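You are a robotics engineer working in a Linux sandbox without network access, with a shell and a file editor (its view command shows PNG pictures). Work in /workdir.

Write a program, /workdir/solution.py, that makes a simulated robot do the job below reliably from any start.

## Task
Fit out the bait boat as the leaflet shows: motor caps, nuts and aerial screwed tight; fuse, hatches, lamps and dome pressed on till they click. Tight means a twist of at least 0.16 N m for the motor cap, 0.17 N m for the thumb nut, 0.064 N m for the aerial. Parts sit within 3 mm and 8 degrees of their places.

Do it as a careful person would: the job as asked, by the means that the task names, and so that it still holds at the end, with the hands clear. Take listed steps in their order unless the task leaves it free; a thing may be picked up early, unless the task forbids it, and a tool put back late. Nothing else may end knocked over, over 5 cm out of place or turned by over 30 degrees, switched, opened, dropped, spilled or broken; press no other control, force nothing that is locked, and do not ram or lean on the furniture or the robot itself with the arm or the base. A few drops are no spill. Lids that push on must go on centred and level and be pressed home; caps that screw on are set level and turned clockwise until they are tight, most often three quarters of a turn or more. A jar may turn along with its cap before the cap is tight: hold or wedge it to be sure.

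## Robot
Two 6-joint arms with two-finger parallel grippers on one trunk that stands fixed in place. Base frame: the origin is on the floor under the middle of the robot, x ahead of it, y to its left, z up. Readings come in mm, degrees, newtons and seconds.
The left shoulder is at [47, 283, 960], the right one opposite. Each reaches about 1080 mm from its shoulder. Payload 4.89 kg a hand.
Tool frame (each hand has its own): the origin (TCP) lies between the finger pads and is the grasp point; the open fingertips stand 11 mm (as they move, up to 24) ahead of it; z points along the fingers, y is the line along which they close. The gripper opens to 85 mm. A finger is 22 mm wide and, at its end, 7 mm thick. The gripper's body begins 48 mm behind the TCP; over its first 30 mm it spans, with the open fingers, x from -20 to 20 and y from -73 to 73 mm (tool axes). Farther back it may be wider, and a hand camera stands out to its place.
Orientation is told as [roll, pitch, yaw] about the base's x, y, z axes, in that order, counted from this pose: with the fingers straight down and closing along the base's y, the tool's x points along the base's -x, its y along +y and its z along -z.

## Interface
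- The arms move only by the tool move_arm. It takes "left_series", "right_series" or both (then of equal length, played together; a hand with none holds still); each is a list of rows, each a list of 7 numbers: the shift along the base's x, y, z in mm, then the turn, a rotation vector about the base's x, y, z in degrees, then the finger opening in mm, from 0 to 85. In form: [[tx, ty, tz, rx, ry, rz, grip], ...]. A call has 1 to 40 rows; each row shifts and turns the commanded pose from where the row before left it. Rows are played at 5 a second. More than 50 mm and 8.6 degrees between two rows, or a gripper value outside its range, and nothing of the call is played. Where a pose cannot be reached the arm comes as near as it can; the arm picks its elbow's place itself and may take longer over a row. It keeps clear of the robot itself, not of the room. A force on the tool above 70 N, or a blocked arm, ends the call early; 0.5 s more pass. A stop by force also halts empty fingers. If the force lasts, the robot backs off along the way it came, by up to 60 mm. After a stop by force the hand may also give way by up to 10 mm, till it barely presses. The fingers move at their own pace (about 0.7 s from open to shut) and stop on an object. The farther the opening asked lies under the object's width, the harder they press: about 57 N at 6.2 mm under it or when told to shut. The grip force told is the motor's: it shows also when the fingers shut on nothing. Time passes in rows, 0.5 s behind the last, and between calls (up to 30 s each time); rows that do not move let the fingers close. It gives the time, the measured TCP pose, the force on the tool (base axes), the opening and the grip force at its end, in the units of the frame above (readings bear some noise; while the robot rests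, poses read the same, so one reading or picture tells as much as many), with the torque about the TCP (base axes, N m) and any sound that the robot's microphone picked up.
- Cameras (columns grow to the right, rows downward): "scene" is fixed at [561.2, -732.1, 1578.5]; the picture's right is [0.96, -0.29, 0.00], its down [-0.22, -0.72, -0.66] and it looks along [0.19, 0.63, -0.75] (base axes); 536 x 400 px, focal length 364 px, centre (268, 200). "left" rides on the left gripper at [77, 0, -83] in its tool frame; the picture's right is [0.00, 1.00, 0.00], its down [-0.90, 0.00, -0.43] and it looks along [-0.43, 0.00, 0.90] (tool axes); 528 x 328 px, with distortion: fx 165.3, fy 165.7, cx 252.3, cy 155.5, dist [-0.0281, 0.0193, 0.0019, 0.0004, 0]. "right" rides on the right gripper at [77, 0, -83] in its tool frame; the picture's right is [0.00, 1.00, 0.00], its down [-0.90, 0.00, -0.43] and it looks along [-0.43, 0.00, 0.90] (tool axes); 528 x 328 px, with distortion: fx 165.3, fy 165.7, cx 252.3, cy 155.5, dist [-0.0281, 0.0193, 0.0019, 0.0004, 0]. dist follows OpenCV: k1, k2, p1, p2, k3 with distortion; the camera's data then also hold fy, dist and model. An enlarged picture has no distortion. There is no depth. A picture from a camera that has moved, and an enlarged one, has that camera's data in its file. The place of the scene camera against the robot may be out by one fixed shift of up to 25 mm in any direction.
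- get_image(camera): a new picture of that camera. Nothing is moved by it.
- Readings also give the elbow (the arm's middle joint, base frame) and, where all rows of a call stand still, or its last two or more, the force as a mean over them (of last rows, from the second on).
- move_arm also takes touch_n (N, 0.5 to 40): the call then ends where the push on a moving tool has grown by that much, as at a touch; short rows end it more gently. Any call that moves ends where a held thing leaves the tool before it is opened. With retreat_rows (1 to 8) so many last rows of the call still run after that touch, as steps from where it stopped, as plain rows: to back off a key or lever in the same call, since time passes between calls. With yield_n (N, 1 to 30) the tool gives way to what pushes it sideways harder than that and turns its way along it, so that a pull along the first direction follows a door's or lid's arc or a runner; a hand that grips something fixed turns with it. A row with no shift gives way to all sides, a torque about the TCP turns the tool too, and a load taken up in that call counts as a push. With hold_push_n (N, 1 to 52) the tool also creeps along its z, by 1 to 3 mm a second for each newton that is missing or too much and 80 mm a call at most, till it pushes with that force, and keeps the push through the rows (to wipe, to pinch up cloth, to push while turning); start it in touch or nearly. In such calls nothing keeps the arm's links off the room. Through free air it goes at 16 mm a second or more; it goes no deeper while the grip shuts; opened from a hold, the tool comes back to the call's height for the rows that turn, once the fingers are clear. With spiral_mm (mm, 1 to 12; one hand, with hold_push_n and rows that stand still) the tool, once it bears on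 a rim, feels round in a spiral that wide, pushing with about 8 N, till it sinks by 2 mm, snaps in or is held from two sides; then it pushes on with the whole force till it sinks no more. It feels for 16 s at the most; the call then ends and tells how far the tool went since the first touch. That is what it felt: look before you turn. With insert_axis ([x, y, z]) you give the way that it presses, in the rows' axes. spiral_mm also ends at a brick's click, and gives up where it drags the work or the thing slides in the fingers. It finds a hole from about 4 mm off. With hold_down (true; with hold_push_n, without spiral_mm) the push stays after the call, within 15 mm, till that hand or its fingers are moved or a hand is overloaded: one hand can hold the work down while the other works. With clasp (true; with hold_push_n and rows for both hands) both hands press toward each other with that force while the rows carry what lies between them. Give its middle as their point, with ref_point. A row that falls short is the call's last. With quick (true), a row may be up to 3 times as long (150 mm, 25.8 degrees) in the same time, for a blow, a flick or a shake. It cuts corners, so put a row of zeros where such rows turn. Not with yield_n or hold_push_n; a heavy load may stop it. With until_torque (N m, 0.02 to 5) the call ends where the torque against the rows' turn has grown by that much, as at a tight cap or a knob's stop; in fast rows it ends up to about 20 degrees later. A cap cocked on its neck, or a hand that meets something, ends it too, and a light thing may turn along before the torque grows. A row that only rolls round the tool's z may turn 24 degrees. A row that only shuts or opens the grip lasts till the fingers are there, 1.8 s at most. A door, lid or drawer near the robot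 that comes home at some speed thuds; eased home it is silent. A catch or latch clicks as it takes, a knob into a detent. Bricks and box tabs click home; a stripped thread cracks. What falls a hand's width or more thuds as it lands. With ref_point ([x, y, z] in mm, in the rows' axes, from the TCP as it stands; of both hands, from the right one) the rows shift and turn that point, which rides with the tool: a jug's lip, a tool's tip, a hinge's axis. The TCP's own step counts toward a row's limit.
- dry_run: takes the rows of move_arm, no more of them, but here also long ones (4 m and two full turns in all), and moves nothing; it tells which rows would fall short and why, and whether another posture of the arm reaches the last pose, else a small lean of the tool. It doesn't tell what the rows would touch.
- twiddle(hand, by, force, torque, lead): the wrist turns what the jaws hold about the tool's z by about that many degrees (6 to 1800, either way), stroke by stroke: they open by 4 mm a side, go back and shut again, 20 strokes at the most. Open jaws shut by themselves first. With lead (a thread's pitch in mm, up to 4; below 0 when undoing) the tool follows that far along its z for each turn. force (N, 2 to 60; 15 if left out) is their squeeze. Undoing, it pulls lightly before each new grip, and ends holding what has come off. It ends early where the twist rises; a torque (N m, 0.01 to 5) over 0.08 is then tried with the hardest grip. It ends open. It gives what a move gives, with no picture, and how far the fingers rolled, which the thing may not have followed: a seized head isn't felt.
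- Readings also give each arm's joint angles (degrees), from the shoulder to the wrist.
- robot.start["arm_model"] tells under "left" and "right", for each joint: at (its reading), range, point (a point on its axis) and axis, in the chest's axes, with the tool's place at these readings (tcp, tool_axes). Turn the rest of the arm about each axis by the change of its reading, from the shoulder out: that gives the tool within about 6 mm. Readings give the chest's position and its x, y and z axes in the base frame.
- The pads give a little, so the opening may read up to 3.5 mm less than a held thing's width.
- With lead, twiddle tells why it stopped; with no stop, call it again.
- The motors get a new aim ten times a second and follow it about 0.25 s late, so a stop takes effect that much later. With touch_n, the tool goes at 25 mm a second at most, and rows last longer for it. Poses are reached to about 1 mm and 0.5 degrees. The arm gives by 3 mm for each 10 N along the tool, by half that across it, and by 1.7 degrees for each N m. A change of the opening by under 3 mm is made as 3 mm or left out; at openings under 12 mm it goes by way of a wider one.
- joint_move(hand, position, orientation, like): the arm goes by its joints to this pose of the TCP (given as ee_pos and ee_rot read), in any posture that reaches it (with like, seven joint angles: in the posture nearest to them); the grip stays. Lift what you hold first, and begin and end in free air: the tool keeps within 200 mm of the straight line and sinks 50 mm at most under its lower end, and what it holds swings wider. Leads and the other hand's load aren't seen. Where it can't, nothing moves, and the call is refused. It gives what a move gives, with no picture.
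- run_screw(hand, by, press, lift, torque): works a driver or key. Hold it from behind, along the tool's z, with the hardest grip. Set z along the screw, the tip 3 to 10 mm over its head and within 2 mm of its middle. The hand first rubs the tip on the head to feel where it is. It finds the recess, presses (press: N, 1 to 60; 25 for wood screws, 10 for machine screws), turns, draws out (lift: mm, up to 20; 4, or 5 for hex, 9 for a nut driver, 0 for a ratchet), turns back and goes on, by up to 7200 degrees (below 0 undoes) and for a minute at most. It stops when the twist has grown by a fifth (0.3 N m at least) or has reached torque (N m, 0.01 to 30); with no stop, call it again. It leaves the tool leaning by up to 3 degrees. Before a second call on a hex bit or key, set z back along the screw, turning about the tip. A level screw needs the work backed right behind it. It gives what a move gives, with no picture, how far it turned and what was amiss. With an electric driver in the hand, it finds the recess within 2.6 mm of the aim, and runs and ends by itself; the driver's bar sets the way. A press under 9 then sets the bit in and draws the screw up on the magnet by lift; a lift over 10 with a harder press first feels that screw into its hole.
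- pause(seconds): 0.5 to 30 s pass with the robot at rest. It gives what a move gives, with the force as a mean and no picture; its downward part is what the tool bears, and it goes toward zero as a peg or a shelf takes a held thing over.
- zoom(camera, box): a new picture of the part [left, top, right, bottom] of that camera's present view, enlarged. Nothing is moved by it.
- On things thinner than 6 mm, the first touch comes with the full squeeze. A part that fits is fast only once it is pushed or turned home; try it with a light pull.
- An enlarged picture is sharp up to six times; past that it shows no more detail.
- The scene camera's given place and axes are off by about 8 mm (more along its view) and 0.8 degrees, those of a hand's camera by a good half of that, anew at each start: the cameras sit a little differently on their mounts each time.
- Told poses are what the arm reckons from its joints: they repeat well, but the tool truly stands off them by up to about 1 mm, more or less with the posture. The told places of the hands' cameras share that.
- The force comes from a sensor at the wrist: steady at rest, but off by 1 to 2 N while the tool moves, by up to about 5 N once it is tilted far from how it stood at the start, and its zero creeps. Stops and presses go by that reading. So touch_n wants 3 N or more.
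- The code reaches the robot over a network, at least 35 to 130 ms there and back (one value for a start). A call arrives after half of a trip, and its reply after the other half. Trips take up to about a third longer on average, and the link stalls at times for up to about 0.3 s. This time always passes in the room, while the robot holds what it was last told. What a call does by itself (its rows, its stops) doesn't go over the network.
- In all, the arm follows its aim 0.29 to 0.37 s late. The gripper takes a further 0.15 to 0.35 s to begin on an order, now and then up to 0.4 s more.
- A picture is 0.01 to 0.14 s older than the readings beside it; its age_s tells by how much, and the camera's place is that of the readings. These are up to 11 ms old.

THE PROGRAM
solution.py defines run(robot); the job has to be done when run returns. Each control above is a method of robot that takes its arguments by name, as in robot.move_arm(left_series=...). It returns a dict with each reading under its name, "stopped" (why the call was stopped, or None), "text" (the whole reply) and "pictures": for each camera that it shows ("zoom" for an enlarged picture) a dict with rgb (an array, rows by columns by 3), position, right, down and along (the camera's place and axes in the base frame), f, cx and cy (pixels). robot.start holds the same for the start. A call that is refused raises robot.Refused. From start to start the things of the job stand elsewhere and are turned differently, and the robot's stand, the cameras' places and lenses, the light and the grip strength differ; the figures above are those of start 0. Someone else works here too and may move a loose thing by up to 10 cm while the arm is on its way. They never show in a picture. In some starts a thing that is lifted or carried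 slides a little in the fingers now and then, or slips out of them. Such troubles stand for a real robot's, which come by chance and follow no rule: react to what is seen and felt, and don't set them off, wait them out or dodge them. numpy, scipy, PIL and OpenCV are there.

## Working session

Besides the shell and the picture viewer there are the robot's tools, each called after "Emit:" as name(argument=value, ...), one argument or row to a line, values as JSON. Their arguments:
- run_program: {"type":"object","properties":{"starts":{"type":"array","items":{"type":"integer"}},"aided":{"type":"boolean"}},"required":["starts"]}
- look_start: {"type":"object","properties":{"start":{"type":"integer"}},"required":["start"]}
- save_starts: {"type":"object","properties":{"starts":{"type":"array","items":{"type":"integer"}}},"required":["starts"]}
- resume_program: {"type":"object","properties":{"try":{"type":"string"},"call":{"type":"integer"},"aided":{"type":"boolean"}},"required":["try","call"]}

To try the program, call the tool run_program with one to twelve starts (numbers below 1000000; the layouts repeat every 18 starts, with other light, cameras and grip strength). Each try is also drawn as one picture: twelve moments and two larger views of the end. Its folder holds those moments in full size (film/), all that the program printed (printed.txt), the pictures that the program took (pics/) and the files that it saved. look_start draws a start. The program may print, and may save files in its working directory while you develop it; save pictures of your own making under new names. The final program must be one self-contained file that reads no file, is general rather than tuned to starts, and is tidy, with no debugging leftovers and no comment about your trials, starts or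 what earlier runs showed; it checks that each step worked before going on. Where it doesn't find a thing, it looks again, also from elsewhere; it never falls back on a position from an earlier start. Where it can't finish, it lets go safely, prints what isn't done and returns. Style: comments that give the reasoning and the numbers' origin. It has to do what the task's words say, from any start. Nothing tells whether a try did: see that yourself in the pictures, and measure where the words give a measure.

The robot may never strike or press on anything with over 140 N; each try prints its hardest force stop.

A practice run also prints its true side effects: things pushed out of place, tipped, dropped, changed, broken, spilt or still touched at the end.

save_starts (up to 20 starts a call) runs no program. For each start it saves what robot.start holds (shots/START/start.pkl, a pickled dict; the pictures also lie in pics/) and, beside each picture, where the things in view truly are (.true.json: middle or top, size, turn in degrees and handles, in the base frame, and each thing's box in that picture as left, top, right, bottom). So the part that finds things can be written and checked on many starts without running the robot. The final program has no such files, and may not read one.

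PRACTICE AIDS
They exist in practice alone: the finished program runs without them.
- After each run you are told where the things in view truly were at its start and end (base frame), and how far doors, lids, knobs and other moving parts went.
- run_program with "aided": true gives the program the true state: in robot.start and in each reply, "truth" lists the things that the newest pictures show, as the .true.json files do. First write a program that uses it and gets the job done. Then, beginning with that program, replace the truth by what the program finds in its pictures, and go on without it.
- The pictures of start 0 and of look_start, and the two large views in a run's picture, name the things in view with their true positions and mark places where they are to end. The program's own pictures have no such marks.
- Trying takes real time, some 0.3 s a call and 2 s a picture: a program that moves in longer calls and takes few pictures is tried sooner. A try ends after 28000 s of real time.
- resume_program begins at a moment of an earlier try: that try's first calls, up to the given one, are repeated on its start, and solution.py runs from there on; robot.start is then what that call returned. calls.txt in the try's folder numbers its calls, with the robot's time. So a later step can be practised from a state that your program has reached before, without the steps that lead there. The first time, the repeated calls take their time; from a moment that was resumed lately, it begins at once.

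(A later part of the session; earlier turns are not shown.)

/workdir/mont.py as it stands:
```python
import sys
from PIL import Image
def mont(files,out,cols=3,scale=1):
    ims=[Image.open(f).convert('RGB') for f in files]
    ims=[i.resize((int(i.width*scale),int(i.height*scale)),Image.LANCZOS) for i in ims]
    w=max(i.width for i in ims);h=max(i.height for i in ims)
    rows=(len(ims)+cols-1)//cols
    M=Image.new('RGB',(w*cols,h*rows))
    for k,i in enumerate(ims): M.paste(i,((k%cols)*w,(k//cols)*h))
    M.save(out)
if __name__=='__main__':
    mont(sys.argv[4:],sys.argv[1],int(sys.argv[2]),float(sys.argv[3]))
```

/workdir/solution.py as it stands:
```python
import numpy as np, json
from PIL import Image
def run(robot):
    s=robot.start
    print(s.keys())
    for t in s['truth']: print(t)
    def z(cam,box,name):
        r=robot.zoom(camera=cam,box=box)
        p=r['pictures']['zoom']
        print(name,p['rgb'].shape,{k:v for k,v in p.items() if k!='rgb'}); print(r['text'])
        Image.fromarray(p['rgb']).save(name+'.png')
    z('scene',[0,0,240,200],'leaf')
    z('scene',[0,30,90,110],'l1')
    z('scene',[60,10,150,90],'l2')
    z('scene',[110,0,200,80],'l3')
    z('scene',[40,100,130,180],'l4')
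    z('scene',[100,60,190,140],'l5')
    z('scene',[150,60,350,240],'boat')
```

View /workdir/runs/003_start1/film.png

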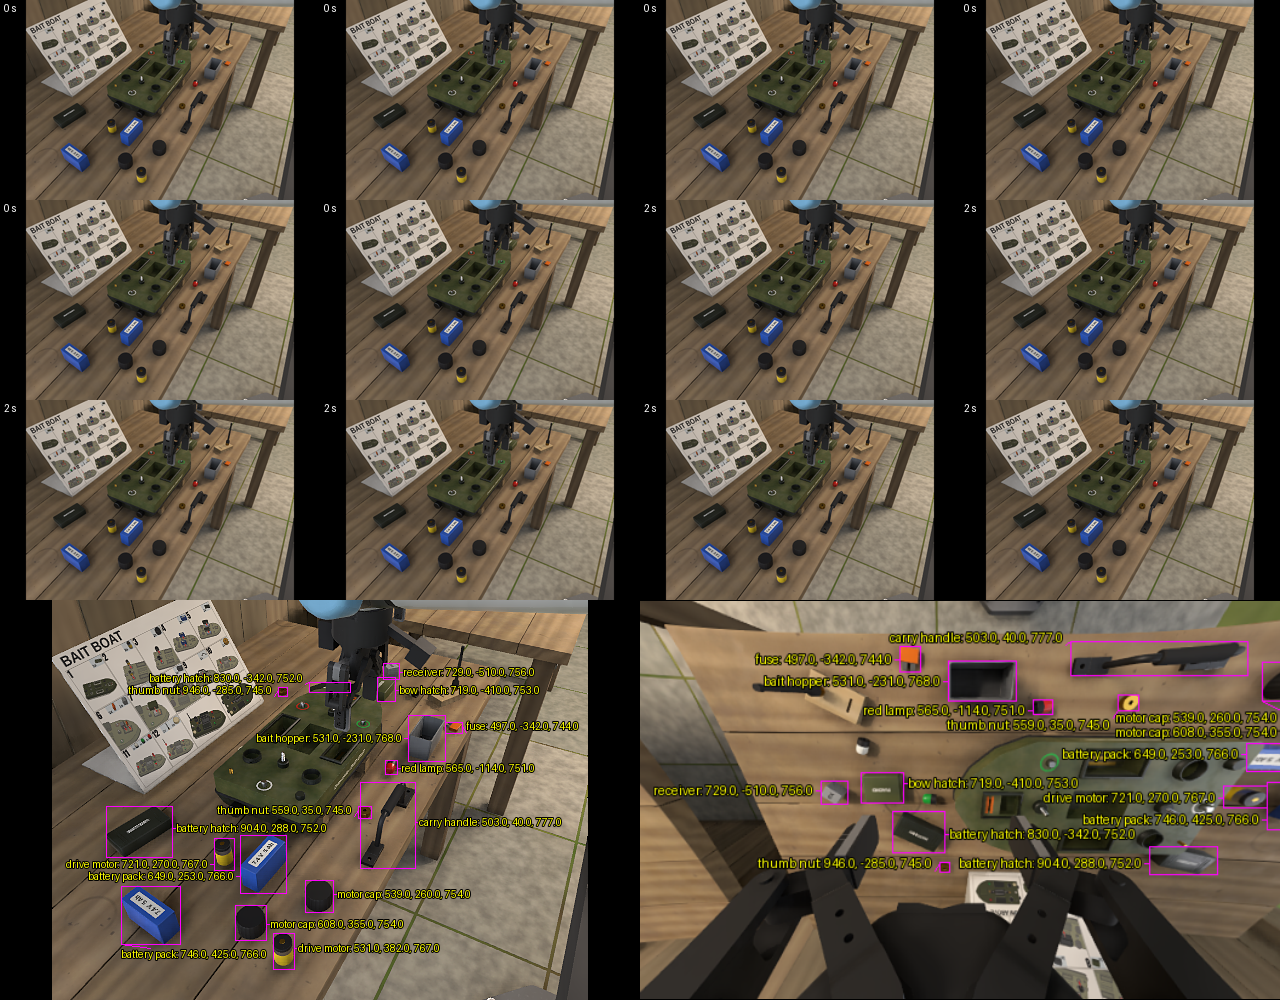

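View /workdir/v/a.png

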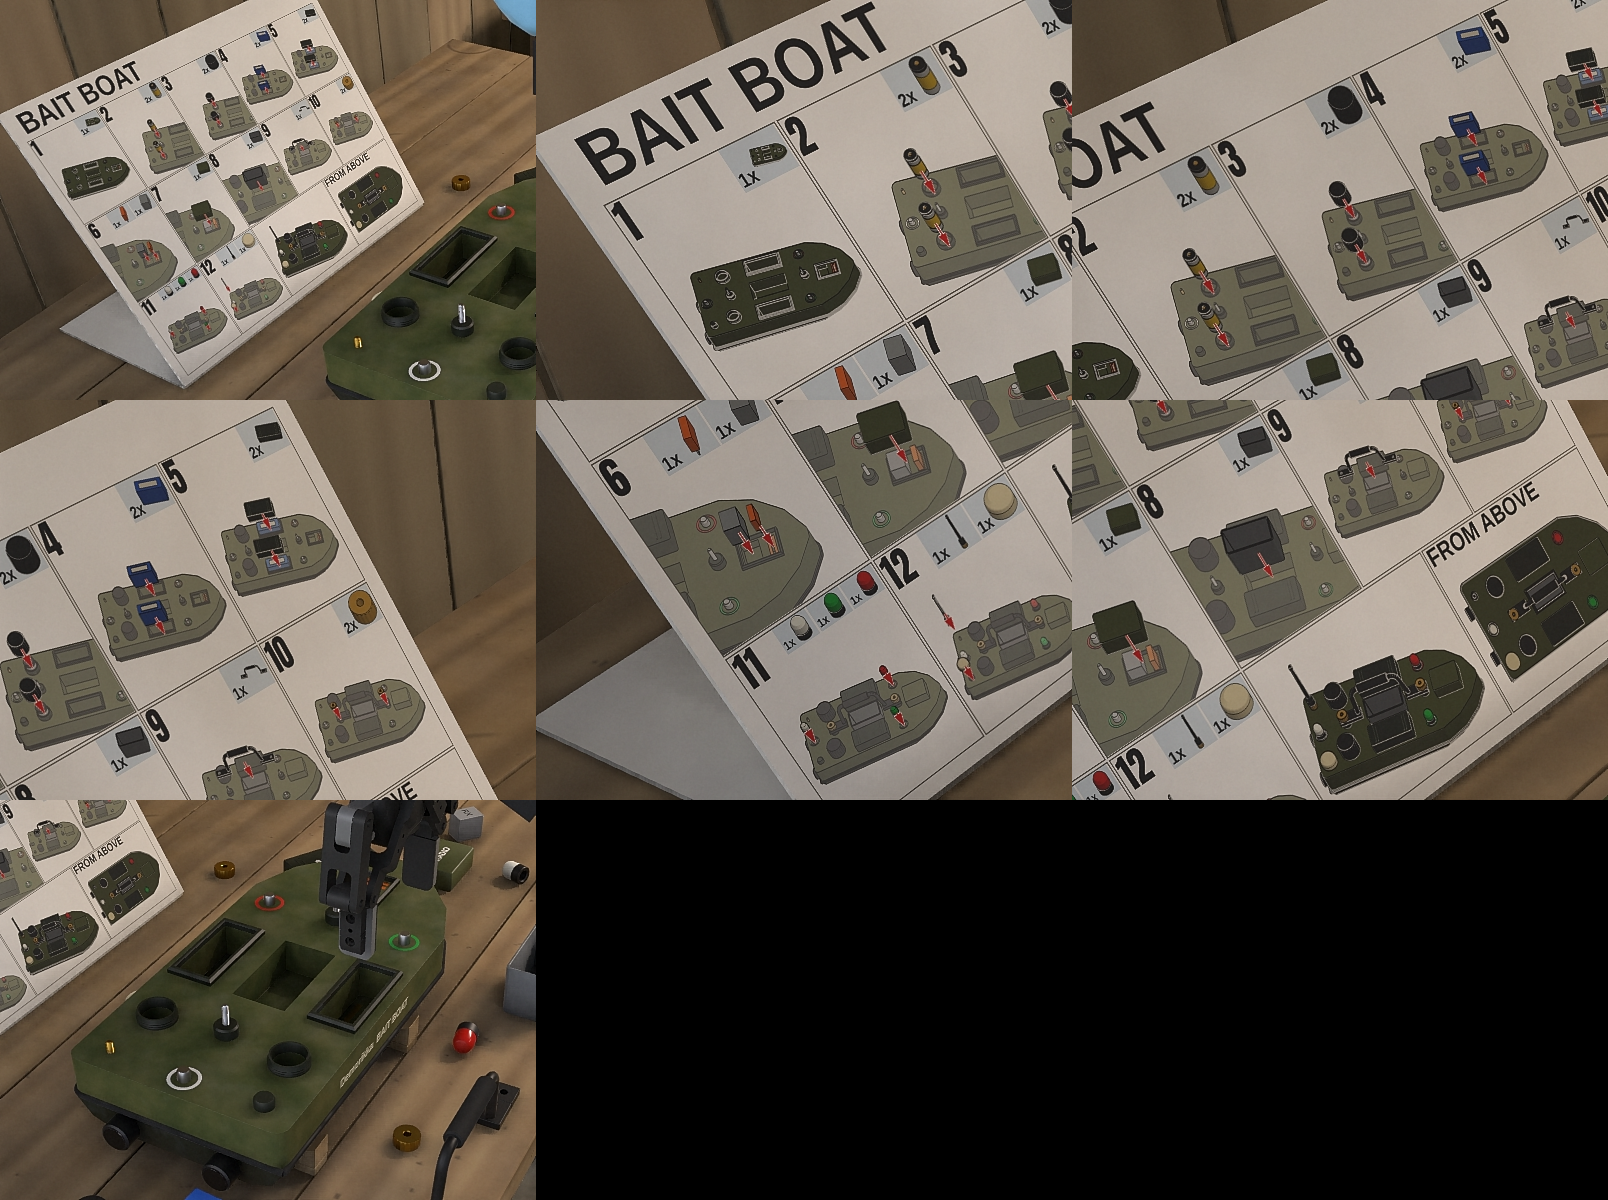

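```bash
cd /workdir; python3 - <<'E'
import json,glob,collections
for i in range(18):
    names=collections.OrderedDict()
    for c in ['scene','left','right']:
        for t in json.load(open(f'shots/{i}/pics/000_{c}.true.json'))['things']:
            names[(t['name'],tuple(t['centre']))]=t
    print(i,len(names),'; '.join(f"{t['name'][:9]} {int(t['centre'][0])},{int(t['centre'][1])},{int(t['centre'][2])} y{int(t['yaw'])} t{t['tilt']}" for t in sorted(names.values(),key=lambda t:t['name'])))
E
cat > base0.py <<'E'
import numpy as np, json, time, pickle, os
from PIL import Image
from scipy.spatial.transform import Rotation as Rot
R0=np.diag([-1.,1,-1])
def rot_of(rpy): return Rot.from_euler('xyz',rpy,degrees=True).as_matrix()@R0
class Ex:
    def __init__(s,robot):
        s.r=robot; s.last=robot.start; s.grip={'left':85,'right':85}
    def pose(s,h): return np.array(s.last[h+'_ee_pos']),rot_of(s.last[h+'_ee_rot'])
    def go(s,h,p,rpy=None,grip=None,step=45,**kw):
        p0,Rr=s.pose(h)
        R=Rr if rpy is None else rot_of(rpy)
        if grip is not None: s.grip[h]=grip
        d=np.array(p)-p0; w=np.degrees(Rot.from_matrix(R@Rr.T).as_rotvec())
        n=int(max(1,np.ceil(np.linalg.norm(d)/step),np.ceil(np.linalg.norm(w)/8)))
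        rows=[[*(d/n),*(w/n),s.grip[h]]]*n
        rows=[[float(x) for x in r] for r in rows]
        t=time.time()
        for k in range(0,n,40):
            s.last=s.r.move_arm(**{h+'_series':rows[k:k+40]},**kw)
        print('go',h,np.round(p,1),'->',s.last[h+'_ee_pos'],s.last[h+'_ee_rot'],s.last[h+'_force'],s.last['stopped'],s.last['time'],list(s.last['pictures'].keys()),round(time.time()-t,1))
        return s.last
    def zoom(s,cam,box,name):
        t=time.time()
        r=s.r.zoom(camera=cam,box=box)
        p=r['pictures']['zoom']
        Image.fromarray(p['rgb']).save(name+'.png')
        pickle.dump(dict(pic=p,pose=s.pose(cam) if cam!='scene' else None,truth=r.get('truth')),open(name+'.pkl','wb'))
        print('zoom',name,p['rgb'].shape,p['f'],p['cx'],p['cy'],[t['name'] for t in r.get('truth',[])],round(time.time()-t,1))
        return p
E
cat base0.py > solution.py; cat >> solution.py <<'E'
def run(robot):
    e=Ex(robot)
    print(os.getcwd(),os.path.exists('/workdir/base0.py'),os.cpu_count())
    e.go('right',[600,-450,1100])
    r=e.go('left',[500,0,1100],[0,25,0])
    print(r['text']); print(r.keys())
    e.go('left',[720,0,1050],[0,25,0])
    e.zoom('left',[0,0,528,328],'full')
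    e.zoom('left',[120,74,384,238],'top')
    for i,y in enumerate([130,0,-130]):
        e.go('left',[740,y,950],[0,25,0])
        e.zoom('left',[120,74,384,238],f'top{i}')
    e.go('left',[850,0,1000],[0,-15,0])
    e.zoom('left',[170,50,334,150],'leaf')
    e.zoom('left',[0,0,528,328],'leaf0')
E
```

```text
0 16 bait hopp 637,-117,768 y55 t0; battery h 976,375,752 y-163 t0; battery h 872,-344,752 y-14 t0; battery p 773,342,766 y41 t0; battery p 797,480,766 y-175 t0; bow hatch 896,-485,753 y100 t0; carry han 643,102,777 y-94 t0; drive mot 648,286,767 y-141 t0; drive mot 873,338,767 y73 t0; fuse 596,-240,744 y-172 t90; motor cap 698,462,754 y157 t0; motor cap 626,376,754 y-66 t0; receiver 795,-440,756 y87 t0; red lamp 984,-188,751 y-146 t93; thumb nut 695,-16,745 y-101 t0; thumb nut 668,-207,745 y82 t0
1 16 bait hopp 531,-231,768 y90 t0; battery h 904,288,752 y-103 t0; battery h 830,-342,752 y-120 t0; battery p 649,253,766 y-93 t0; battery p 746,425,766 y-7 t0; bow hatch 719,-410,753 y-90 t0; carry han 503,40,777 y-89 t0; drive mot 721,270,767 y-104 t0; drive mot 531,382,767 y22 t0; fuse 497,-342,744 y-8 t90; motor cap 539,260,754 y-109 t0; motor cap 608,355,754 y16 t0; receiver 729,-510,756 y142 t0; red lamp 565,-114,751 y99 t93; thumb nut 946,-285,745 y78 t0; thumb nut 559,35,745 y65 t0
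2 16 bait hopp 534,-263,768 y-114 t0; battery h 844,364,752 y157 t0; battery h 793,-344,752 y21 t0; battery p 591,288,766 y-111 t0; battery p 891,168,766 y-66 t0; bow hatch 877,-218,753 y-100 t0; carry han 519,14,777 y91 t0; drive mot 683,476,767 y72 t0; drive mot 970,232,767 y113 t0; fuse 601,-535,744 y30 t90; motor cap 541,192,754 y156 t0; motor cap 565,450,754 y-101 t0; receiver 692,-393,756 y125 t0; red lamp 844,-423,751 y-23 t93; thumb nut 635,-248,745 y-55 t0; thumb nut 649,-311,745 y-86 t0
3 16 bait hopp 583,-191,768 y-76 t0; battery h 627,345,752 y106 t0; battery h 829,-419,752 y93 t0; battery p 1018,231,766 y165 t0; battery p 731,281,766 y-169 t0; bow hatch 724,-380,753 y102 t0; carry han 586,17,777 y-94 t0; drive mot 844,305,767 y141 t0; drive mot 947,69,767 y29 t0; fuse 557,-325,744 y-69 t90; motor cap 660,536,754 y-114 t0; motor cap 544,408,754 y-15 t0; receiver 714,-289,756 y-128 t0; red lamp 766,-527,751 y80 t93; thumb nut 531,21,745 y3 t0; thumb nut 662,-204,745 y-143 t0
4 16 bait hopp 587,16,768 y-95 t0; battery h 834,459,752 y-90 t0; battery h 928,-287,752 y123 t0; battery p 647,576,766 y53 t0; battery p 701,482,766 y-3 t0; bow hatch 758,-377,753 y35 t0; carry han 616,222,777 y90 t0; drive mot 906,259,767 y-157 t0; drive mot 761,372,767 y124 t0; fuse 583,-148,744 y-125 t90; motor cap 777,613,754 y75 t0; motor cap 617,392,754 y33 t0; receiver 926,-44,756 y172 t0; red lamp 638,-210,751 y-174 t93; thumb nut 833,-235,745 y-72 t0; thumb nut 571,-269,745 y-109 t0
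5 16 bait hopp 535,-180,768 y-90 t0; battery h 768,305,752 y-94 t0; battery h 756,-429,752 y-81 t0; battery p 699,317,766 y-87 t0; battery p 866,262,766 y12 t0; bow hatch 543,-574,753 y169 t0; carry han 570,56,777 y-88 t0; drive mot 616,301,767 y-81 t0; drive mot 672,403,767 y127 t0; fuse 885,-192,744 y123 t90; motor cap 606,227,754 y-95 t0; motor cap 614,487,754 y121 t0; receiver 825,-326,756 y-172 t0; red lamp 497,-359,751 y172 t93; thumb nut 763,-304,745 y-170 t0; thumb nut 581,-468,745 y-115 t0
6 16 bait hopp 489,-137,768 y-84 t0; battery h 830,151,752 y84 t0; battery h 715,-330,752 y-90 t0; battery p 511,538,766 y-83 t0; battery p 748,421,766 y109 t0; bow hatch 630,-290,753 y-14 t0; carry han 495,61,777 y-100 t0; drive mot 712,267,767 y14 t0; drive mot 627,287,767 y104 t0; fuse 555,-503,744 y13 t90; motor cap 465,252,754 y59 t0; motor cap 548,438,754 y5 t0; receiver 824,-211,756 y53 t0; red lamp 843,-385,751 y-147 t93; thumb nut 596,-390,745 y65 t0; thumb nut 521,-250,745 y29 t0
7 16 bait hopp 519,-183,768 y25 t0; battery h 902,178,752 y-82 t0; battery h 662,-441,752 y-142 t0; battery p 683,277,766 y23 t0; battery p 848,331,766 y2 t0; bow hatch 699,-561,753 y40 t0; carry han 543,55,777 y-86 t0; drive mot 564,364,767 y-162 t0; drive mot 686,214,767 y173 t0; fuse 860,-169,744 y160 t90; motor cap 604,435,754 y-7 t0; motor cap 733,407,754 y-44 t0; receiver 605,-325,756 y117 t0; red lamp 884,-121,751 y-170 t93; thumb nut 780,-493,745 y-173 t0; thumb nut 789,-390,745 y13 t0
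8 16 bait hopp 575,-339,768 y133 t0; battery h 963,228,752 y-161 t0; battery h 789,-406,752 y-85 t0; battery p 647,434,766 y72 t0; battery p 778,424,766 y55 t0; bow hatch 685,-326,753 y117 t0; carry han 561,41,777 y-92 t0; drive mot 615,-178,767 y83 t0; drive mot 608,28,767 y-86 t0; fuse 620,-238,744 y-177 t90; green lam 909,-269,751 y85 t93; motor cap 614,272,754 y178 t0; motor cap 759,252,754 y-6 t0; red lamp 830,-308,751 y159 t93; thumb nut 647,-43,745 y-90 t0; thumb nut 706,-509,745 y9 t0
9 16 bait hopp 506,-167,768 y77 t0; battery h 901,163,752 y-129 t0; battery h 705,-274,752 y-121 t0; battery p 739,416,766 y6 t0; battery p 644,546,766 y-133 t0; bow hatch 628,-505,753 y45 t0; carry han 506,46,777 y89 t0; drive mot 782,333,767 y-134 t0; drive mot 553,579,767 y179 t0; fuse 889,-144,744 y-175 t90; motor cap 638,337,754 y-109 t0; motor cap 562,416,754 y-22 t0; receiver 838,-322,756 y-102 t0; red lamp 887,-73,751 y109 t93; thumb nut 551,-75,745 y47 t0; thumb nut 514,-287,745 y108 t0
10 16 bait hopp 643,-87,768 y-83 t0; battery h 949,498,752 y39 t0; battery h 913,-380,752 y106 t0; battery p 826,588,766 y159 t0; battery p 982,264,766 y-2 t0; bow hatch 724,-289,753 y-110 t0; carry han 654,162,777 y-98 t0; drive mot 670,502,767 y-58 t0; drive mot 671,377,767 y136 t0; fuse 694,-407,744 y20 t90; motor cap 753,431,754 y-7 t0; motor cap 824,382,754 y-13 t0; receiver 994,-58,756 y56 t0; red lamp 842,-257,751 y-165 t93; thumb nut 710,-482,745 y144 t0; thumb nut 629,-194,745 y-164 t0
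11 16 bait hopp 511,-207,768 y-97 t0; battery h 834,62,752 y96 t0; battery h 800,-432,752 y86 t0; battery p 491,149,766 y42 t0; battery p 778,291,766 y146 t0; bow hatch 449,-567,753 y78 t0; carry han 506,-25,777 y93 t0; drive mot 885,167,767 y-151 t0; drive mot 758,214,767 y180 t0; fuse 681,-578,744 y46 t90; motor cap 464,274,754 y58 t0; motor cap 680,302,754 y-23 t0; receiver 544,-399,756 y5 t0; red lamp 843,-262,751 y143 t93; thumb nut 580,-293,745 y-44 t0; thumb nut 476,-397,745 y-56 t0
12 16 bait hopp 520,-108,768 y-83 t0; battery h 918,340,752 y-14 t0; battery h 900,-85,752 y87 t0; battery p 572,474,766 y-78 t0; battery p 674,374,766 y-74 t0; bow hatch 830,-368,753 y-177 t0; carry han 546,73,777 y-100 t0; drive mot 677,505,767 y90 t0; drive mot 562,274,767 y-164 t0; fuse 505,-197,744 y101 t90; motor cap 557,360,754 y0 t0; motor cap 778,316,754 y-41 t0; receiver 526,-524,756 y89 t0; red lamp 576,-209,751 y-39 t93; thumb nut 515,-251,745 y-41 t0; thumb nut 726,-313,745 y-71 t0
13 16 bait hopp 475,-123,768 y-40 t0; battery h 859,334,752 y-126 t0; battery h 677,-315,752 y7 t0; battery p 620,364,766 y134 t0; battery p 660,465,766 y31 t0; bow hatch 460,-419,753 y92 t0; carry han 465,89,777 y-88 t0; drive mot 543,385,767 y-53 t0; drive mot 505,315,767 y-149 t0; fuse 560,-264,744 y-160 t90; motor cap 460,243,754 y-177 t0; motor cap 477,380,754 y-4 t0; receiver 874,-263,756 y-18 t0; red lamp 466,-327,751 y129 t93; thumb nut 658,-452,745 y84 t0; thumb nut 526,-534,745 y-179 t0
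14 16 bait hopp 492,-269,768 y-96 t0; battery h 792,219,752 y-79 t0; battery h 597,-571,752 y80 t0; battery p 717,422,766 y-35 t0; battery p 690,282,766 y-106 t0; bow hatch 785,-408,753 y-153 t0; carry han 522,5,777 y84 t0; drive mot 875,168,767 y-73 t0; drive mot 884,231,767 y-112 t0; fuse 775,-551,744 y-77 t90; motor cap 599,255,754 y-55 t0; motor cap 585,343,754 y137 t0; receiver 557,-176,756 y132 t0; red lamp 514,-595,751 y149 t93; thumb nut 570,-291,745 y127 t0; thumb nut 480,-350,745 y-105 t0
15 16 bait hopp 525,-47,768 y178 t0; battery h 738,411,752 y-83 t0; battery h 822,-354,752 y172 t0; battery p 609,363,766 y-99 t0; battery p 909,360,766 y40 t0; bow hatch 663,-426,753 y92 t0; carry han 516,159,777 y-94 t0; drive mot 887,274,767 y-169 t0; drive mot 517,318,767 y17 t0; fuse 572,-449,744 y-151 t90; motor cap 649,500,754 y163 t0; motor cap 527,383,754 y-81 t0; receiver 902,-46,756 y102 t0; red lamp 768,-250,751 y-107 t93; thumb nut 675,-258,745 y-107 t0; thumb nut 546,-172,745 y59 t0
16 16 bait hopp 576,-106,768 y-18 t0; battery h 1054,250,752 y167 t0; battery h 902,-373,752 y-52 t0; battery p 610,493,766 y-137 t0; battery p 706,511,766 y-92 t0; bow hatch 756,-476,753 y126 t0; carry han 586,144,777 y-91 t0; drive mot 535,22,767 y66 t0; drive mot 646,272,767 y114 t0; fuse 604,-235,744 y-117 t90; motor cap 561,405,754 y65 t0; motor cap 852,398,754 y16 t0; receiver 592,-5,756 y-97 t0; red lamp 677,-494,751 y131 t93; thumb nut 886,-222,745 y20 t0; thumb nut 590,-389,745 y-42 t0
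17 16 bait hopp 602,-167,768 y-89 t0; battery h 760,278,752 y-10 t0; battery h 953,-378,752 y64 t0; battery p 869,371,766 y60 t0; battery p 612,323,766 y-176 t0; bow hatch 795,-361,753 y-12 t0; carry han 613,81,777 y-96 t0; drive mot 673,377,767 y-103 t0; drive mot 919,171,767 y-31 t0; fuse 624,-480,744 y-44 t90; motor cap 663,451,754 y-153 t0; motor cap 571,245,754 y-144 t0; receiver 780,-487,756 y52 t0; red lamp 869,-439,751 y-136 t93; thumb nut 585,-76,745 y-57 t0; thumb nut 556,-325,745 y-55 t0
```

Emit:
run_program(
  starts=[1],
  aided=true,
)

```text
start 1: the program ran to its end; ended at 13 s after 14 calls; force stops 0; side effects: none; picture: runs/004_start1/film.png
truly, at the start (base frame, mm): drive motor middle [721.0, 270.0, 767.0], turned -104.0 degrees; battery pack middle [649.0, 253.0, 766.0], turned -93.0 degrees; drive motor middle [531.0, 382.0, 767.0], turned 22.0 degrees; battery pack middle [746.0, 425.0, 766.0], turned -7.0 degrees; receiver middle [729.0, -510.0, 756.0], turned 142.0 degrees; bait hopper middle [531.0, -231.0, 768.0], turned 90.0 degrees; carry handle middle [503.0, 40.0, 777.0], turned -89.0 degrees; motor cap middle [539.0, 260.0, 754.0], turned -109.0 degrees; battery hatch middle [904.0, 288.0, 752.0], turned -103.0 degrees; thumb nut middle [946.0, -285.0, 745.0], turned 78.0 degrees; motor cap middle [608.0, 355.0, 754.0], turned 16.0 degrees; battery hatch middle [830.0, -342.0, 752.0], turned -120.0 degrees; thumb nut middle [559.0, 35.0, 745.0], turned 65.0 degrees; fuse middle [497.0, -342.0, 744.0], turned -8.0 degrees; bow hatch middle [719.0, -410.0, 753.0], turned -90.0 degrees; red lamp middle [565.0, -114.0, 751.0], turned 99.0 degrees
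truly, at the end (base frame, mm): drive motor middle [721.0, 270.0, 767.0], turned -104.0 degrees; battery pack middle [649.0, 253.0, 766.0], turned -93.0 degrees; drive motor middle [531.0, 382.0, 767.0], turned 22.0 degrees; battery pack middle [746.0, 425.0, 766.0], turned -7.0 degrees; receiver middle [729.0, -510.0, 756.0], turned 142.0 degrees; bait hopper middle [531.0, -231.0, 768.0], turned 90.0 degrees; carry handle middle [503.0, 40.0, 777.0], turned -89.0 degrees; motor cap middle [539.0, 260.0, 754.0], turned -109.0 degrees; battery hatch middle [904.0, 288.0, 752.0], turned -103.0 degrees; thumb nut middle [946.0, -285.0, 745.0], turned 78.0 degrees; motor cap middle [608.0, 355.0, 754.0], turned 16.0 degrees; battery hatch middle [830.0, -342.0, 752.0], turned -120.0 degrees; thumb nut middle [559.0, 35.0, 745.0], turned 65.0 degrees; fuse middle [497.0, -342.0, 744.0], turned -8.0 degrees; bow hatch middle [719.0, -410.0, 753.0], turned -90.0 degrees; red lamp middle [565.0, -114.0, 751.0], turned 99.0 degrees
ft joints allow a turn about the tool's z of", 'chest position', 'chest axes', 'truth', 'pictures'])
go left [ 720    0 1050] -> [683.8, 0.9, 1057.4] [-0.5, 24.8, -0.2] [-0.4, -0.3, 1.1] None 5.5 [] 6.9
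zoom full (328, 528, 3) 164.5 255.5 156.7 ['drive motor', 'battery pack', 'drive motor', 'battery pack', 'receiver', 'bait hopper', 'carry handle', 'motor cap', 'battery hatch', 'thumb nut', 'motor cap', 'battery hatch', 'thumb nut', 'fuse', 'bow hatch', 'red lamp'] 1.8
zoom top (328, 528, 3) 326.8 264.7 164.0 ['drive motor', 'battery pack', 'drive motor', 'battery pack', 'receiver', 'bait hopper', 'carry handle', 'motor cap', 'battery hatch', 'thumb nut', 'motor cap', 'battery hatch', 'thumb nut', 'fuse', 'bow hatch', 'red lamp'] 1.7
go left [740 130 950] -> [739.9, 130.2, 949.7] [0.2, 25.1, 0.1] [-0.5, -0.5, 1.2] None 7.6 [] 6.4
zoom top0 (328, 528, 3) 326.8 264.7 164.0 ['drive motor', 'battery pack', 'drive motor', 'battery pack', 'receiver', 'bait hopper', 'carry handle', 'motor cap', 'battery hatch', 'thumb nut', 'motor cap', 'battery hatch', 'thumb nut', 'fuse', 'bow hatch', 'red lamp'] 1.6
go left [740   0 950] -> [739.1, 11.4, 949.4] [-0.2, 24.6, -0.1] [-0.6, 0.2, 1.1] None 9.6 [] 5.2
zoom top1 (328, 528, 3) 326.8 264.7 164.0 ['drive motor', 'battery pack', 'drive motor', 'battery pack', 'receiver', 'bait hopper', 'carry handle', 'motor cap', 'battery hatch', 'thumb nut', 'motor cap', 'battery hatch', 'thumb nut', 'fuse', 'bow hatch', 'red lamp'] 1.3
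go left [ 740 -130  950] -> [737.5, 7.5, 949.1] [-0.3, 24.6, -0.1] [-0.7, -0.6, 1.3] None 10.8 [] 3.0
zoom top2 (328, 528, 3) 326.8 264.7 164.0 ['drive motor', 'battery pack', 'drive motor', 'battery pack', 'receiver', 'bait hopper', 'carry handle', 'motor cap', 'battery hatch', 'thumb nut', 'motor cap', 'battery hatch', 'thumb nut', 'fuse', 'bow hatch', 'red lamp'] 1.5
go left [ 850    0 1000] -> [849.8, 0.1, 999.9] [0.1, -14.8, -0.2] [0.5, -0.5, -1.4] None 12.9 [] 6.4
zoom leaf (328, 528, 3) 525.2 265.1 342.6 ['drive motor', 'battery pack', 'drive motor', 'battery pack', 'receiver', 'bait hopper', 'carry handle', 'motor cap', 'battery hatch', 'thumb nut', 'motor cap', 'battery hatch', 'thumb nut', 'fuse', 'bow hatch', 'red lamp'] 1.4
zoom leaf0 (328, 528, 3) 164.5 255.5 156.7 ['drive motor', 'battery pack', 'drive motor', 'battery pack', 'receiver', 'bait hopper', 'carry handle', 'motor cap', 'battery hatch', 'thumb nut', 'motor cap', 'battery hatch', 'thumb nut', 'fuse', 'bow hatch', 'red lamp'] 2.0
```

```bash
cd /workdir; cat runs/004_start1/printed.txt | cut -c1-400; python3 mont.py v/a.png 2 1.5 runs/004_start1/{full,top,top0,top1,leaf,leaf0}.png
```

```text
/workdir/runs/004_start1 True 2
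go right [ 600 -450 1100] -> [600.0, -450.0, 1100.8] [0.1, -0.1, 0.0] [-0.5, 0.0, -0.8] None 1.8 [] 4.9
go left [ 500    0 1100] -> [500.2, 0.3, 1099.8] [0.2, 25.0, 0.1] [-0.5, -0.3, 1.2] None 3.4 [] 4.9
time: 3.4
left_ee_pos: [500.2, 0.3, 1099.8]
left_ee_rot: [0.2, 25.0, 0.1]
left_force: [-0.5, -0.3, 1.2]
left_torque: [0.07, -0.08, -0.01]
left_grip_width: 85.2
left_grasp_force: 0.1
left_joint angles: [26.5, 26.4, 0.0, 61.1, 64.8, 79.3, 24.4]
left_elbow: [226.0, 328.7, 1341.0]
right_ee_pos: [600.2, -450.0, 1100.6]
right_ee_rot: [0.0, 0.0, 0.0]
right_force: [-0.3, 0.1, -0.5]
right_torque: [-0.01, -0.03, 0.01]
right_grip_width: 85.2
right_grasp_force: 0.0
right_joint angles: [-17.5, 4.6, 0.0, 91.4, 96.1, 90.0, -17.5]
right_elbow: [94.9, -423.9, 1383.9]
left joints allow a turn about the tool's z of: [200.0, -150.0]
chest position: [-0.1, 0.1, 960.1]
chest axes: [[1.0, -0.0001, 0.0], [0.0001, 1.0, 0.0001], [0.0, -0.0001, 1.0]]
dict_keys(['stopped', 'text', 'time', 'left_ee_pos', 'left_ee_rot', 'left_force', 'left_torque', 'left_grip_width', 'left_grasp_force', 'left_joint angles', 'left_elbow', 'right_ee_pos', 'right_ee_rot', 'right_force', 'right_torque', 'right_grip_width', 'right_grasp_force', 'right_joint angles', 'right_elbow', "left joints allow a turn about the tool's z of", 'chest position', 'chest axes', 'truth
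go left [ 720    0 1050] -> [683.8, 0.9, 1057.4] [-0.5, 24.8, -0.2] [-0.4, -0.3, 1.1] None 5.5 [] 6.9
zoom full (328, 528, 3) 164.5 255.5 156.7 ['drive motor', 'battery pack', 'drive motor', 'battery pack', 'receiver', 'bait hopper', 'carry handle', 'motor cap', 'battery hatch', 'thumb nut', 'motor cap', 'battery hatch', 'thumb nut', 'fuse', 'bow hatch', 'red lamp'] 1.8
zoom top (328, 528, 3) 326.8 264.7 164.0 ['drive motor', 'battery pack', 'drive motor', 'battery pack', 'receiver', 'bait hopper', 'carry handle', 'motor cap', 'battery hatch', 'thumb nut', 'motor cap', 'battery hatch', 'thumb nut', 'fuse', 'bow hatch', 'red lamp'] 1.7
go left [740 130 950] -> [739.9, 130.2, 949.7] [0.2, 25.1, 0.1] [-0.5, -0.5, 1.2] None 7.6 [] 6.4
zoom top0 (328, 528, 3) 326.8 264.7 164.0 ['drive motor', 'battery pack', 'drive motor', 'battery pack', 'receiver', 'bait hopper', 'carry handle', 'motor cap', 'battery hatch', 'thumb nut', 'motor cap', 'battery hatch', 'thumb nut', 'fuse', 'bow hatch', 'red lamp'] 1.6
go left [740   0 950] -> [739.1, 11.4, 949.4] [-0.2, 24.6, -0.1] [-0.6, 0.2, 1.1] None 9.6 [] 5.2
zoom top1 (328, 528, 3) 326.8 264.7 164.0 ['drive motor', 'battery pack', 'drive motor', 'battery pack', 'receiver', 'bait hopper', 'carry handle', 'motor cap', 'battery hatch', 'thumb nut', 'motor cap', 'battery hatch', 'thumb nut', 'fuse', 'bow hatch', 'red lamp'] 1.3
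go left [ 740 -130  950] -> [737.5, 7.5, 949.1] [-0.3, 24.6, -0.1] [-0.7, -0.6, 1.3] None 10.8 [] 3.0
zoom top2 (328, 528, 3) 326.8 264.7 164.0 ['drive motor', 'battery pack', 'drive motor', 'battery pack', 'receiver', 'bait hopper', 'carry handle', 'motor cap', 'battery hatch', 'thumb nut', 'motor cap', 'battery hatch', 'thumb nut', 'fuse', 'bow hatch', 'red lamp'] 1.5
go left [ 850    0 1000] -> [849.8, 0.1, 999.9] [0.1, -14.8, -0.2] [0.5, -0.5, -1.4] None 12.9 [] 6.4
zoom leaf (328, 528, 3) 525.2 265.1 342.6 ['drive motor', 'battery pack', 'drive motor', 'battery pack', 'receiver', 'bait hopper', 'carry handle', 'motor cap', 'battery hatch', 'thumb nut', 'motor cap', 'battery hatch', 'thumb nut', 'fuse', 'bow hatch', 'red lamp'] 1.4
zoom leaf0 (328, 528, 3) 164.5 255.5 156.7 ['drive motor', 'battery pack', 'drive motor', 'battery pack', 'receiver', 'bait hopper', 'carry handle', 'motor cap', 'battery hatch', 'thumb nut', 'motor cap', 'battery hatch', 'thumb nut', 'fuse', 'bow hatch', 'red lamp'] 2.0
```

View /workdir/v/a.png

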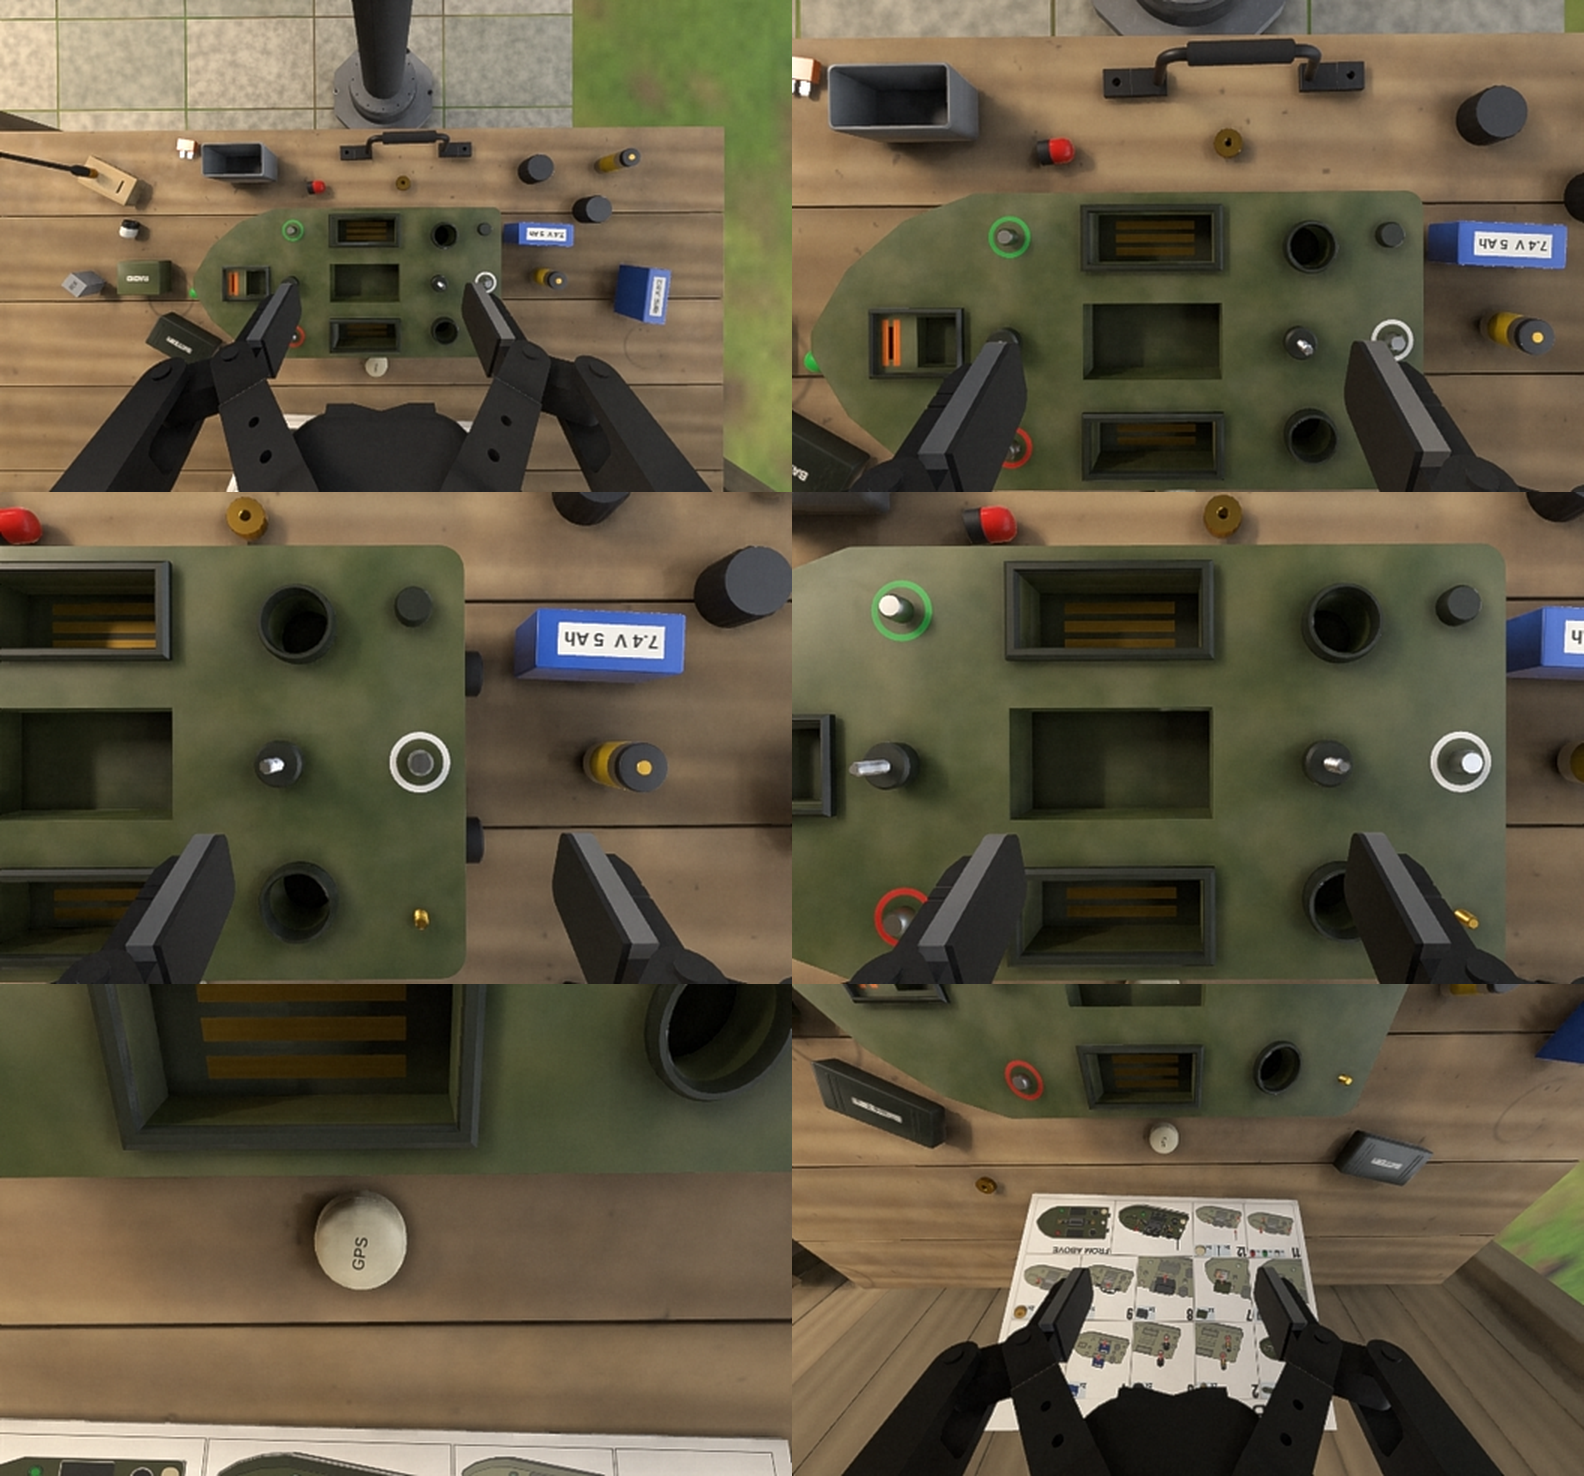

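```bash
cd /workdir; cat > kin.py <<'E'
import numpy as np
from scipy.spatial.transform import Rotation as Rot
R0=np.diag([-1.,1,-1])
Z=np.array([0,0,1.])
def rot_of(rpy): return Rot.from_euler('xyz',rpy,degrees=True).as_matrix()@R0
def rpy_of(R): return Rot.from_matrix(R@R0).as_euler('xyz',degrees=True)
def rv(v): return Rot.from_rotvec(np.radians(np.asarray(v,float))).as_matrix()
def ik(hand,p,R,spare=0):
    s=1 if hand=='left' else -1
    a=R[:,2]; W=np.array(p)-242*a-np.array([60,420*s,960])
    r=np.hypot(W[0],W[1])
    if r<140: return None
    th=np.arctan2(W[1],W[0])+s*np.arcsin(133.3/r)
    u=np.array([np.cos(th),np.sin(th),0]); v=np.array([-u[1],u[0],0])
    e=np.cross(a,v); n=np.linalg.norm(e); e/=n
    P=W-99.7*e; x,z=P@u,P[2]; d=np.hypot(x,z)
    if d>817-spare: return None
    q4=np.arccos((d*d-425**2-392.2**2)/(2*425*392.2))
    q2=np.arctan2(x,z)-np.arctan2(392.2*np.sin(q4),425+392.2*np.cos(q4))
    q5=q2+q4+np.arctan2(e[2],e@u)
    q6=np.arccos(-s*a@v)
    q7=s*np.arctan2(-(R[:,0]@np.cross(e,a)),-R[:,0]@e)
    return np.degrees([-s*th,q2,0,q4,q5,q6,q7]),d
if __name__=='__main__':
    print(ik('left',[618.7,233,1070.7],rot_of([-.1,.1,-.2])),[5.3, 11.8, 0.0, 87.4, 99.2, 89.9, 5.1])
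    print(ik('right',[515.3, -308.6, 1108.4],rot_of([0,0,0])),[-2.9, -5.6, 0.0, 100.3, 94.7, 90.0, -2.9])
    print(ik('left',[500.2, 0.3, 1099.8],rot_of([.2,25,.1])),[26.5, 26.4, 0.0, 61.1, 64.8, 79.3, 24.4])
    print(ik('left',[683.8, 0.9, 1057.4],rot_of([-0.5, 24.8, -0.2])))
    print(ik('left',[737.5, 7.5, 949.1],rot_of([-0.3, 24.6, -0.1])))
E
python3 kin.py
```

```text
(array([ 5.38332175, 11.86272641,  0.        , 87.3907028 , 99.1628724 ,
       89.89137466,  5.18332317]), np.float64(591.2888789068205)) [5.3, 11.8, 0.0, 87.4, 99.2, 89.9, 5.1]
(array([ -2.77343929,  -5.55848359,   0.        , 100.3266914 ,
        94.76820781,  90.        ,  -2.77343929]), np.float64(524.1047160369852)) [-2.9, -5.6, 0.0, 100.3, 94.7, 90.0, -2.9]
(array([26.57229422, 26.46713065,  0.        , 61.02628846, 64.78820032,
       79.2463011 , 24.46278113]), np.float64(704.2251252308977)) [26.5, 26.4, 0.0, 61.1, 64.8, 79.3, 24.4]
(array([20.75005094, 61.69701241,  0.        ,  5.04068155, 43.50446416,
       81.05977274, 18.81853719]), np.float64(816.4107745975475))
None
```

Emit:
save_starts(
  starts=[18,19,36,37,1000,1001,999999],
)

```text
shots/18: start.pkl, pics/000_scene.true.json, pics/000_right.true.json, pics/000_left.true.json
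shots/19: start.pkl, pics/000_scene.true.json, pics/000_right.true.json, pics/000_left.true.json
shots/36: start.pkl, pics/000_scene.true.json, pics/000_right.true.json, pics/000_left.true.json
shots/37: start.pkl, pics/000_scene.true.json, pics/000_right.true.json, pics/000_left.true.json
shots/1000: start.pkl, pics/000_scene.true.json, pics/000_right.true.json, pics/000_left.true.json
shots/1001: start.pkl, pics/000_scene.true.json, pics/000_right.true.json, pics/000_left.true.json
shots/999999: start.pkl, pics/000_scene.true.json, pics/000_right.true.json, pics/000_left.true.json
```

```bash
cd /workdir; python3 - <<'E'
import json,pickle
for i in [0,18,36,1,19,37,10,1000,11,1001,9,999999]:
    t=json.load(open(f'shots/{i}/pics/000_scene.true.json'))['things']
    s=pickle.load(open(f'shots/{i}/start.pkl','rb'));p=s['pictures']
    print(i,[(x['centre'],x['yaw'],x['size']) for x in t[:2]],s['left_ee_pos'],p['scene']['position'],p['left']['f'],p['left']['cx'],p['left']['rgb'].shape)
E
python3 mont.py v/a.png 3 1 shots/{0,18,36,1,19,37}/pics/000_left.png shots/{0,18,36}/pics/000_scene.png
```

```text
0 [([648.0, 286.0, 767.0], -141.0, [28.0, 28.0, 55.0]), ([773.0, 342.0, 766.0], 41.0, [85.0, 34.0, 52.0])] [618.7, 233.0, 1070.7] [ 561.2 -732.1 1578.5] 165.3 252.3 (328, 528, 3)
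18 [([648.0, 285.0, 767.0], -141.0, [28.0, 28.0, 55.0]), ([773.0, 342.0, 766.0], 41.0, [85.0, 34.0, 52.0])] [541.8, 144.8, 1039.2] [ 510.  -695.8 1602.8] 165.3 252.3 (328, 528, 3)
36 [([648.0, 285.0, 767.0], -141.0, [28.0, 28.0, 55.0]), ([773.0, 342.0, 766.0], 41.0, [85.0, 34.0, 52.0])] [521.4, 205.9, 1050.6] [ 218.8  645.6 1972.5] 165.3 252.3 (328, 528, 3)
1 [([721.0, 270.0, 767.0], -104.0, [28.0, 28.0, 55.0]), ([649.0, 253.0, 766.0], -93.0, [85.0, 34.0, 52.0])] [543.6, 137.6, 1044.2] [ 300.4  693.2 1438.3] 165.3 252.3 (328, 528, 3)
19 [([721.0, 270.0, 767.0], -104.0, [28.0, 28.0, 55.0]), ([649.0, 253.0, 766.0], -93.0, [85.0, 34.0, 52.0])] [613.8, 251.5, 1080.6] [ 124.6 -677.  1424.2] 165.3 252.3 (328, 528, 3)
37 [([721.0, 270.0, 767.0], -104.0, [28.0, 28.0, 55.0]), ([649.0, 253.0, 766.0], -93.0, [85.0, 34.0, 52.0])] [637.9, 274.8, 1026.9] [ 465.4 -721.2 1582.9] 165.3 252.3 (328, 528, 3)
10 [([670.0, 502.0, 767.0], -58.0, [28.0, 28.0, 55.0]), ([826.0, 588.0, 766.0], 159.0, [85.0, 34.0, 52.0])] [555.5, 360.9, 1052.1] [ 562.9  362.9 1892.6] 165.3 252.3 (328, 528, 3)
1000 [([670.0, 502.0, 767.0], -58.0, [28.0, 28.0, 55.0]), ([826.0, 589.0, 766.0], 159.0, [85.0, 34.0, 52.0])] [582.8, 406.7, 1082.7] [ 436.8  901.9 1418.6] 165.3 252.3 (328, 528, 3)
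11 [([885.0, 167.0, 767.0], -151.0, [28.0, 28.0, 55.0]), ([491.0, 149.0, 766.0], 42.0, [85.0, 34.0, 52.0])] [622.7, 144.5, 1038.7] [   82.5 -1040.8  2310.4] 165.3 252.3 (328, 528, 3)
1001 [([884.0, 167.0, 767.0], -151.0, [28.0, 28.0, 55.0]), ([491.0, 149.0, 766.0], 42.0, [85.0, 34.0, 52.0])] [541.2, 146.5, 1093.0] [ 369.3 -953.3 1949.7] 165.3 252.3 (328, 528, 3)
9 [([782.0, 333.0, 767.0], -134.0, [28.0, 28.0, 55.0]), ([739.0, 416.0, 766.0], 6.0, [85.0, 34.0, 52.0])] [532.6, 174.4, 1076.8] [ 235.5 1096.1 1688.2] 165.3 252.3 (328, 528, 3)
999999 [([782.0, 333.0, 767.0], -134.0, [28.0, 28.0, 55.0]), ([739.0, 416.0, 766.0], 6.0, [85.0, 34.0, 52.0])] [547.0, 120.4, 1101.3] [ 448.7  782.8 1591.7] 165.3 252.3 (328, 528, 3)
```

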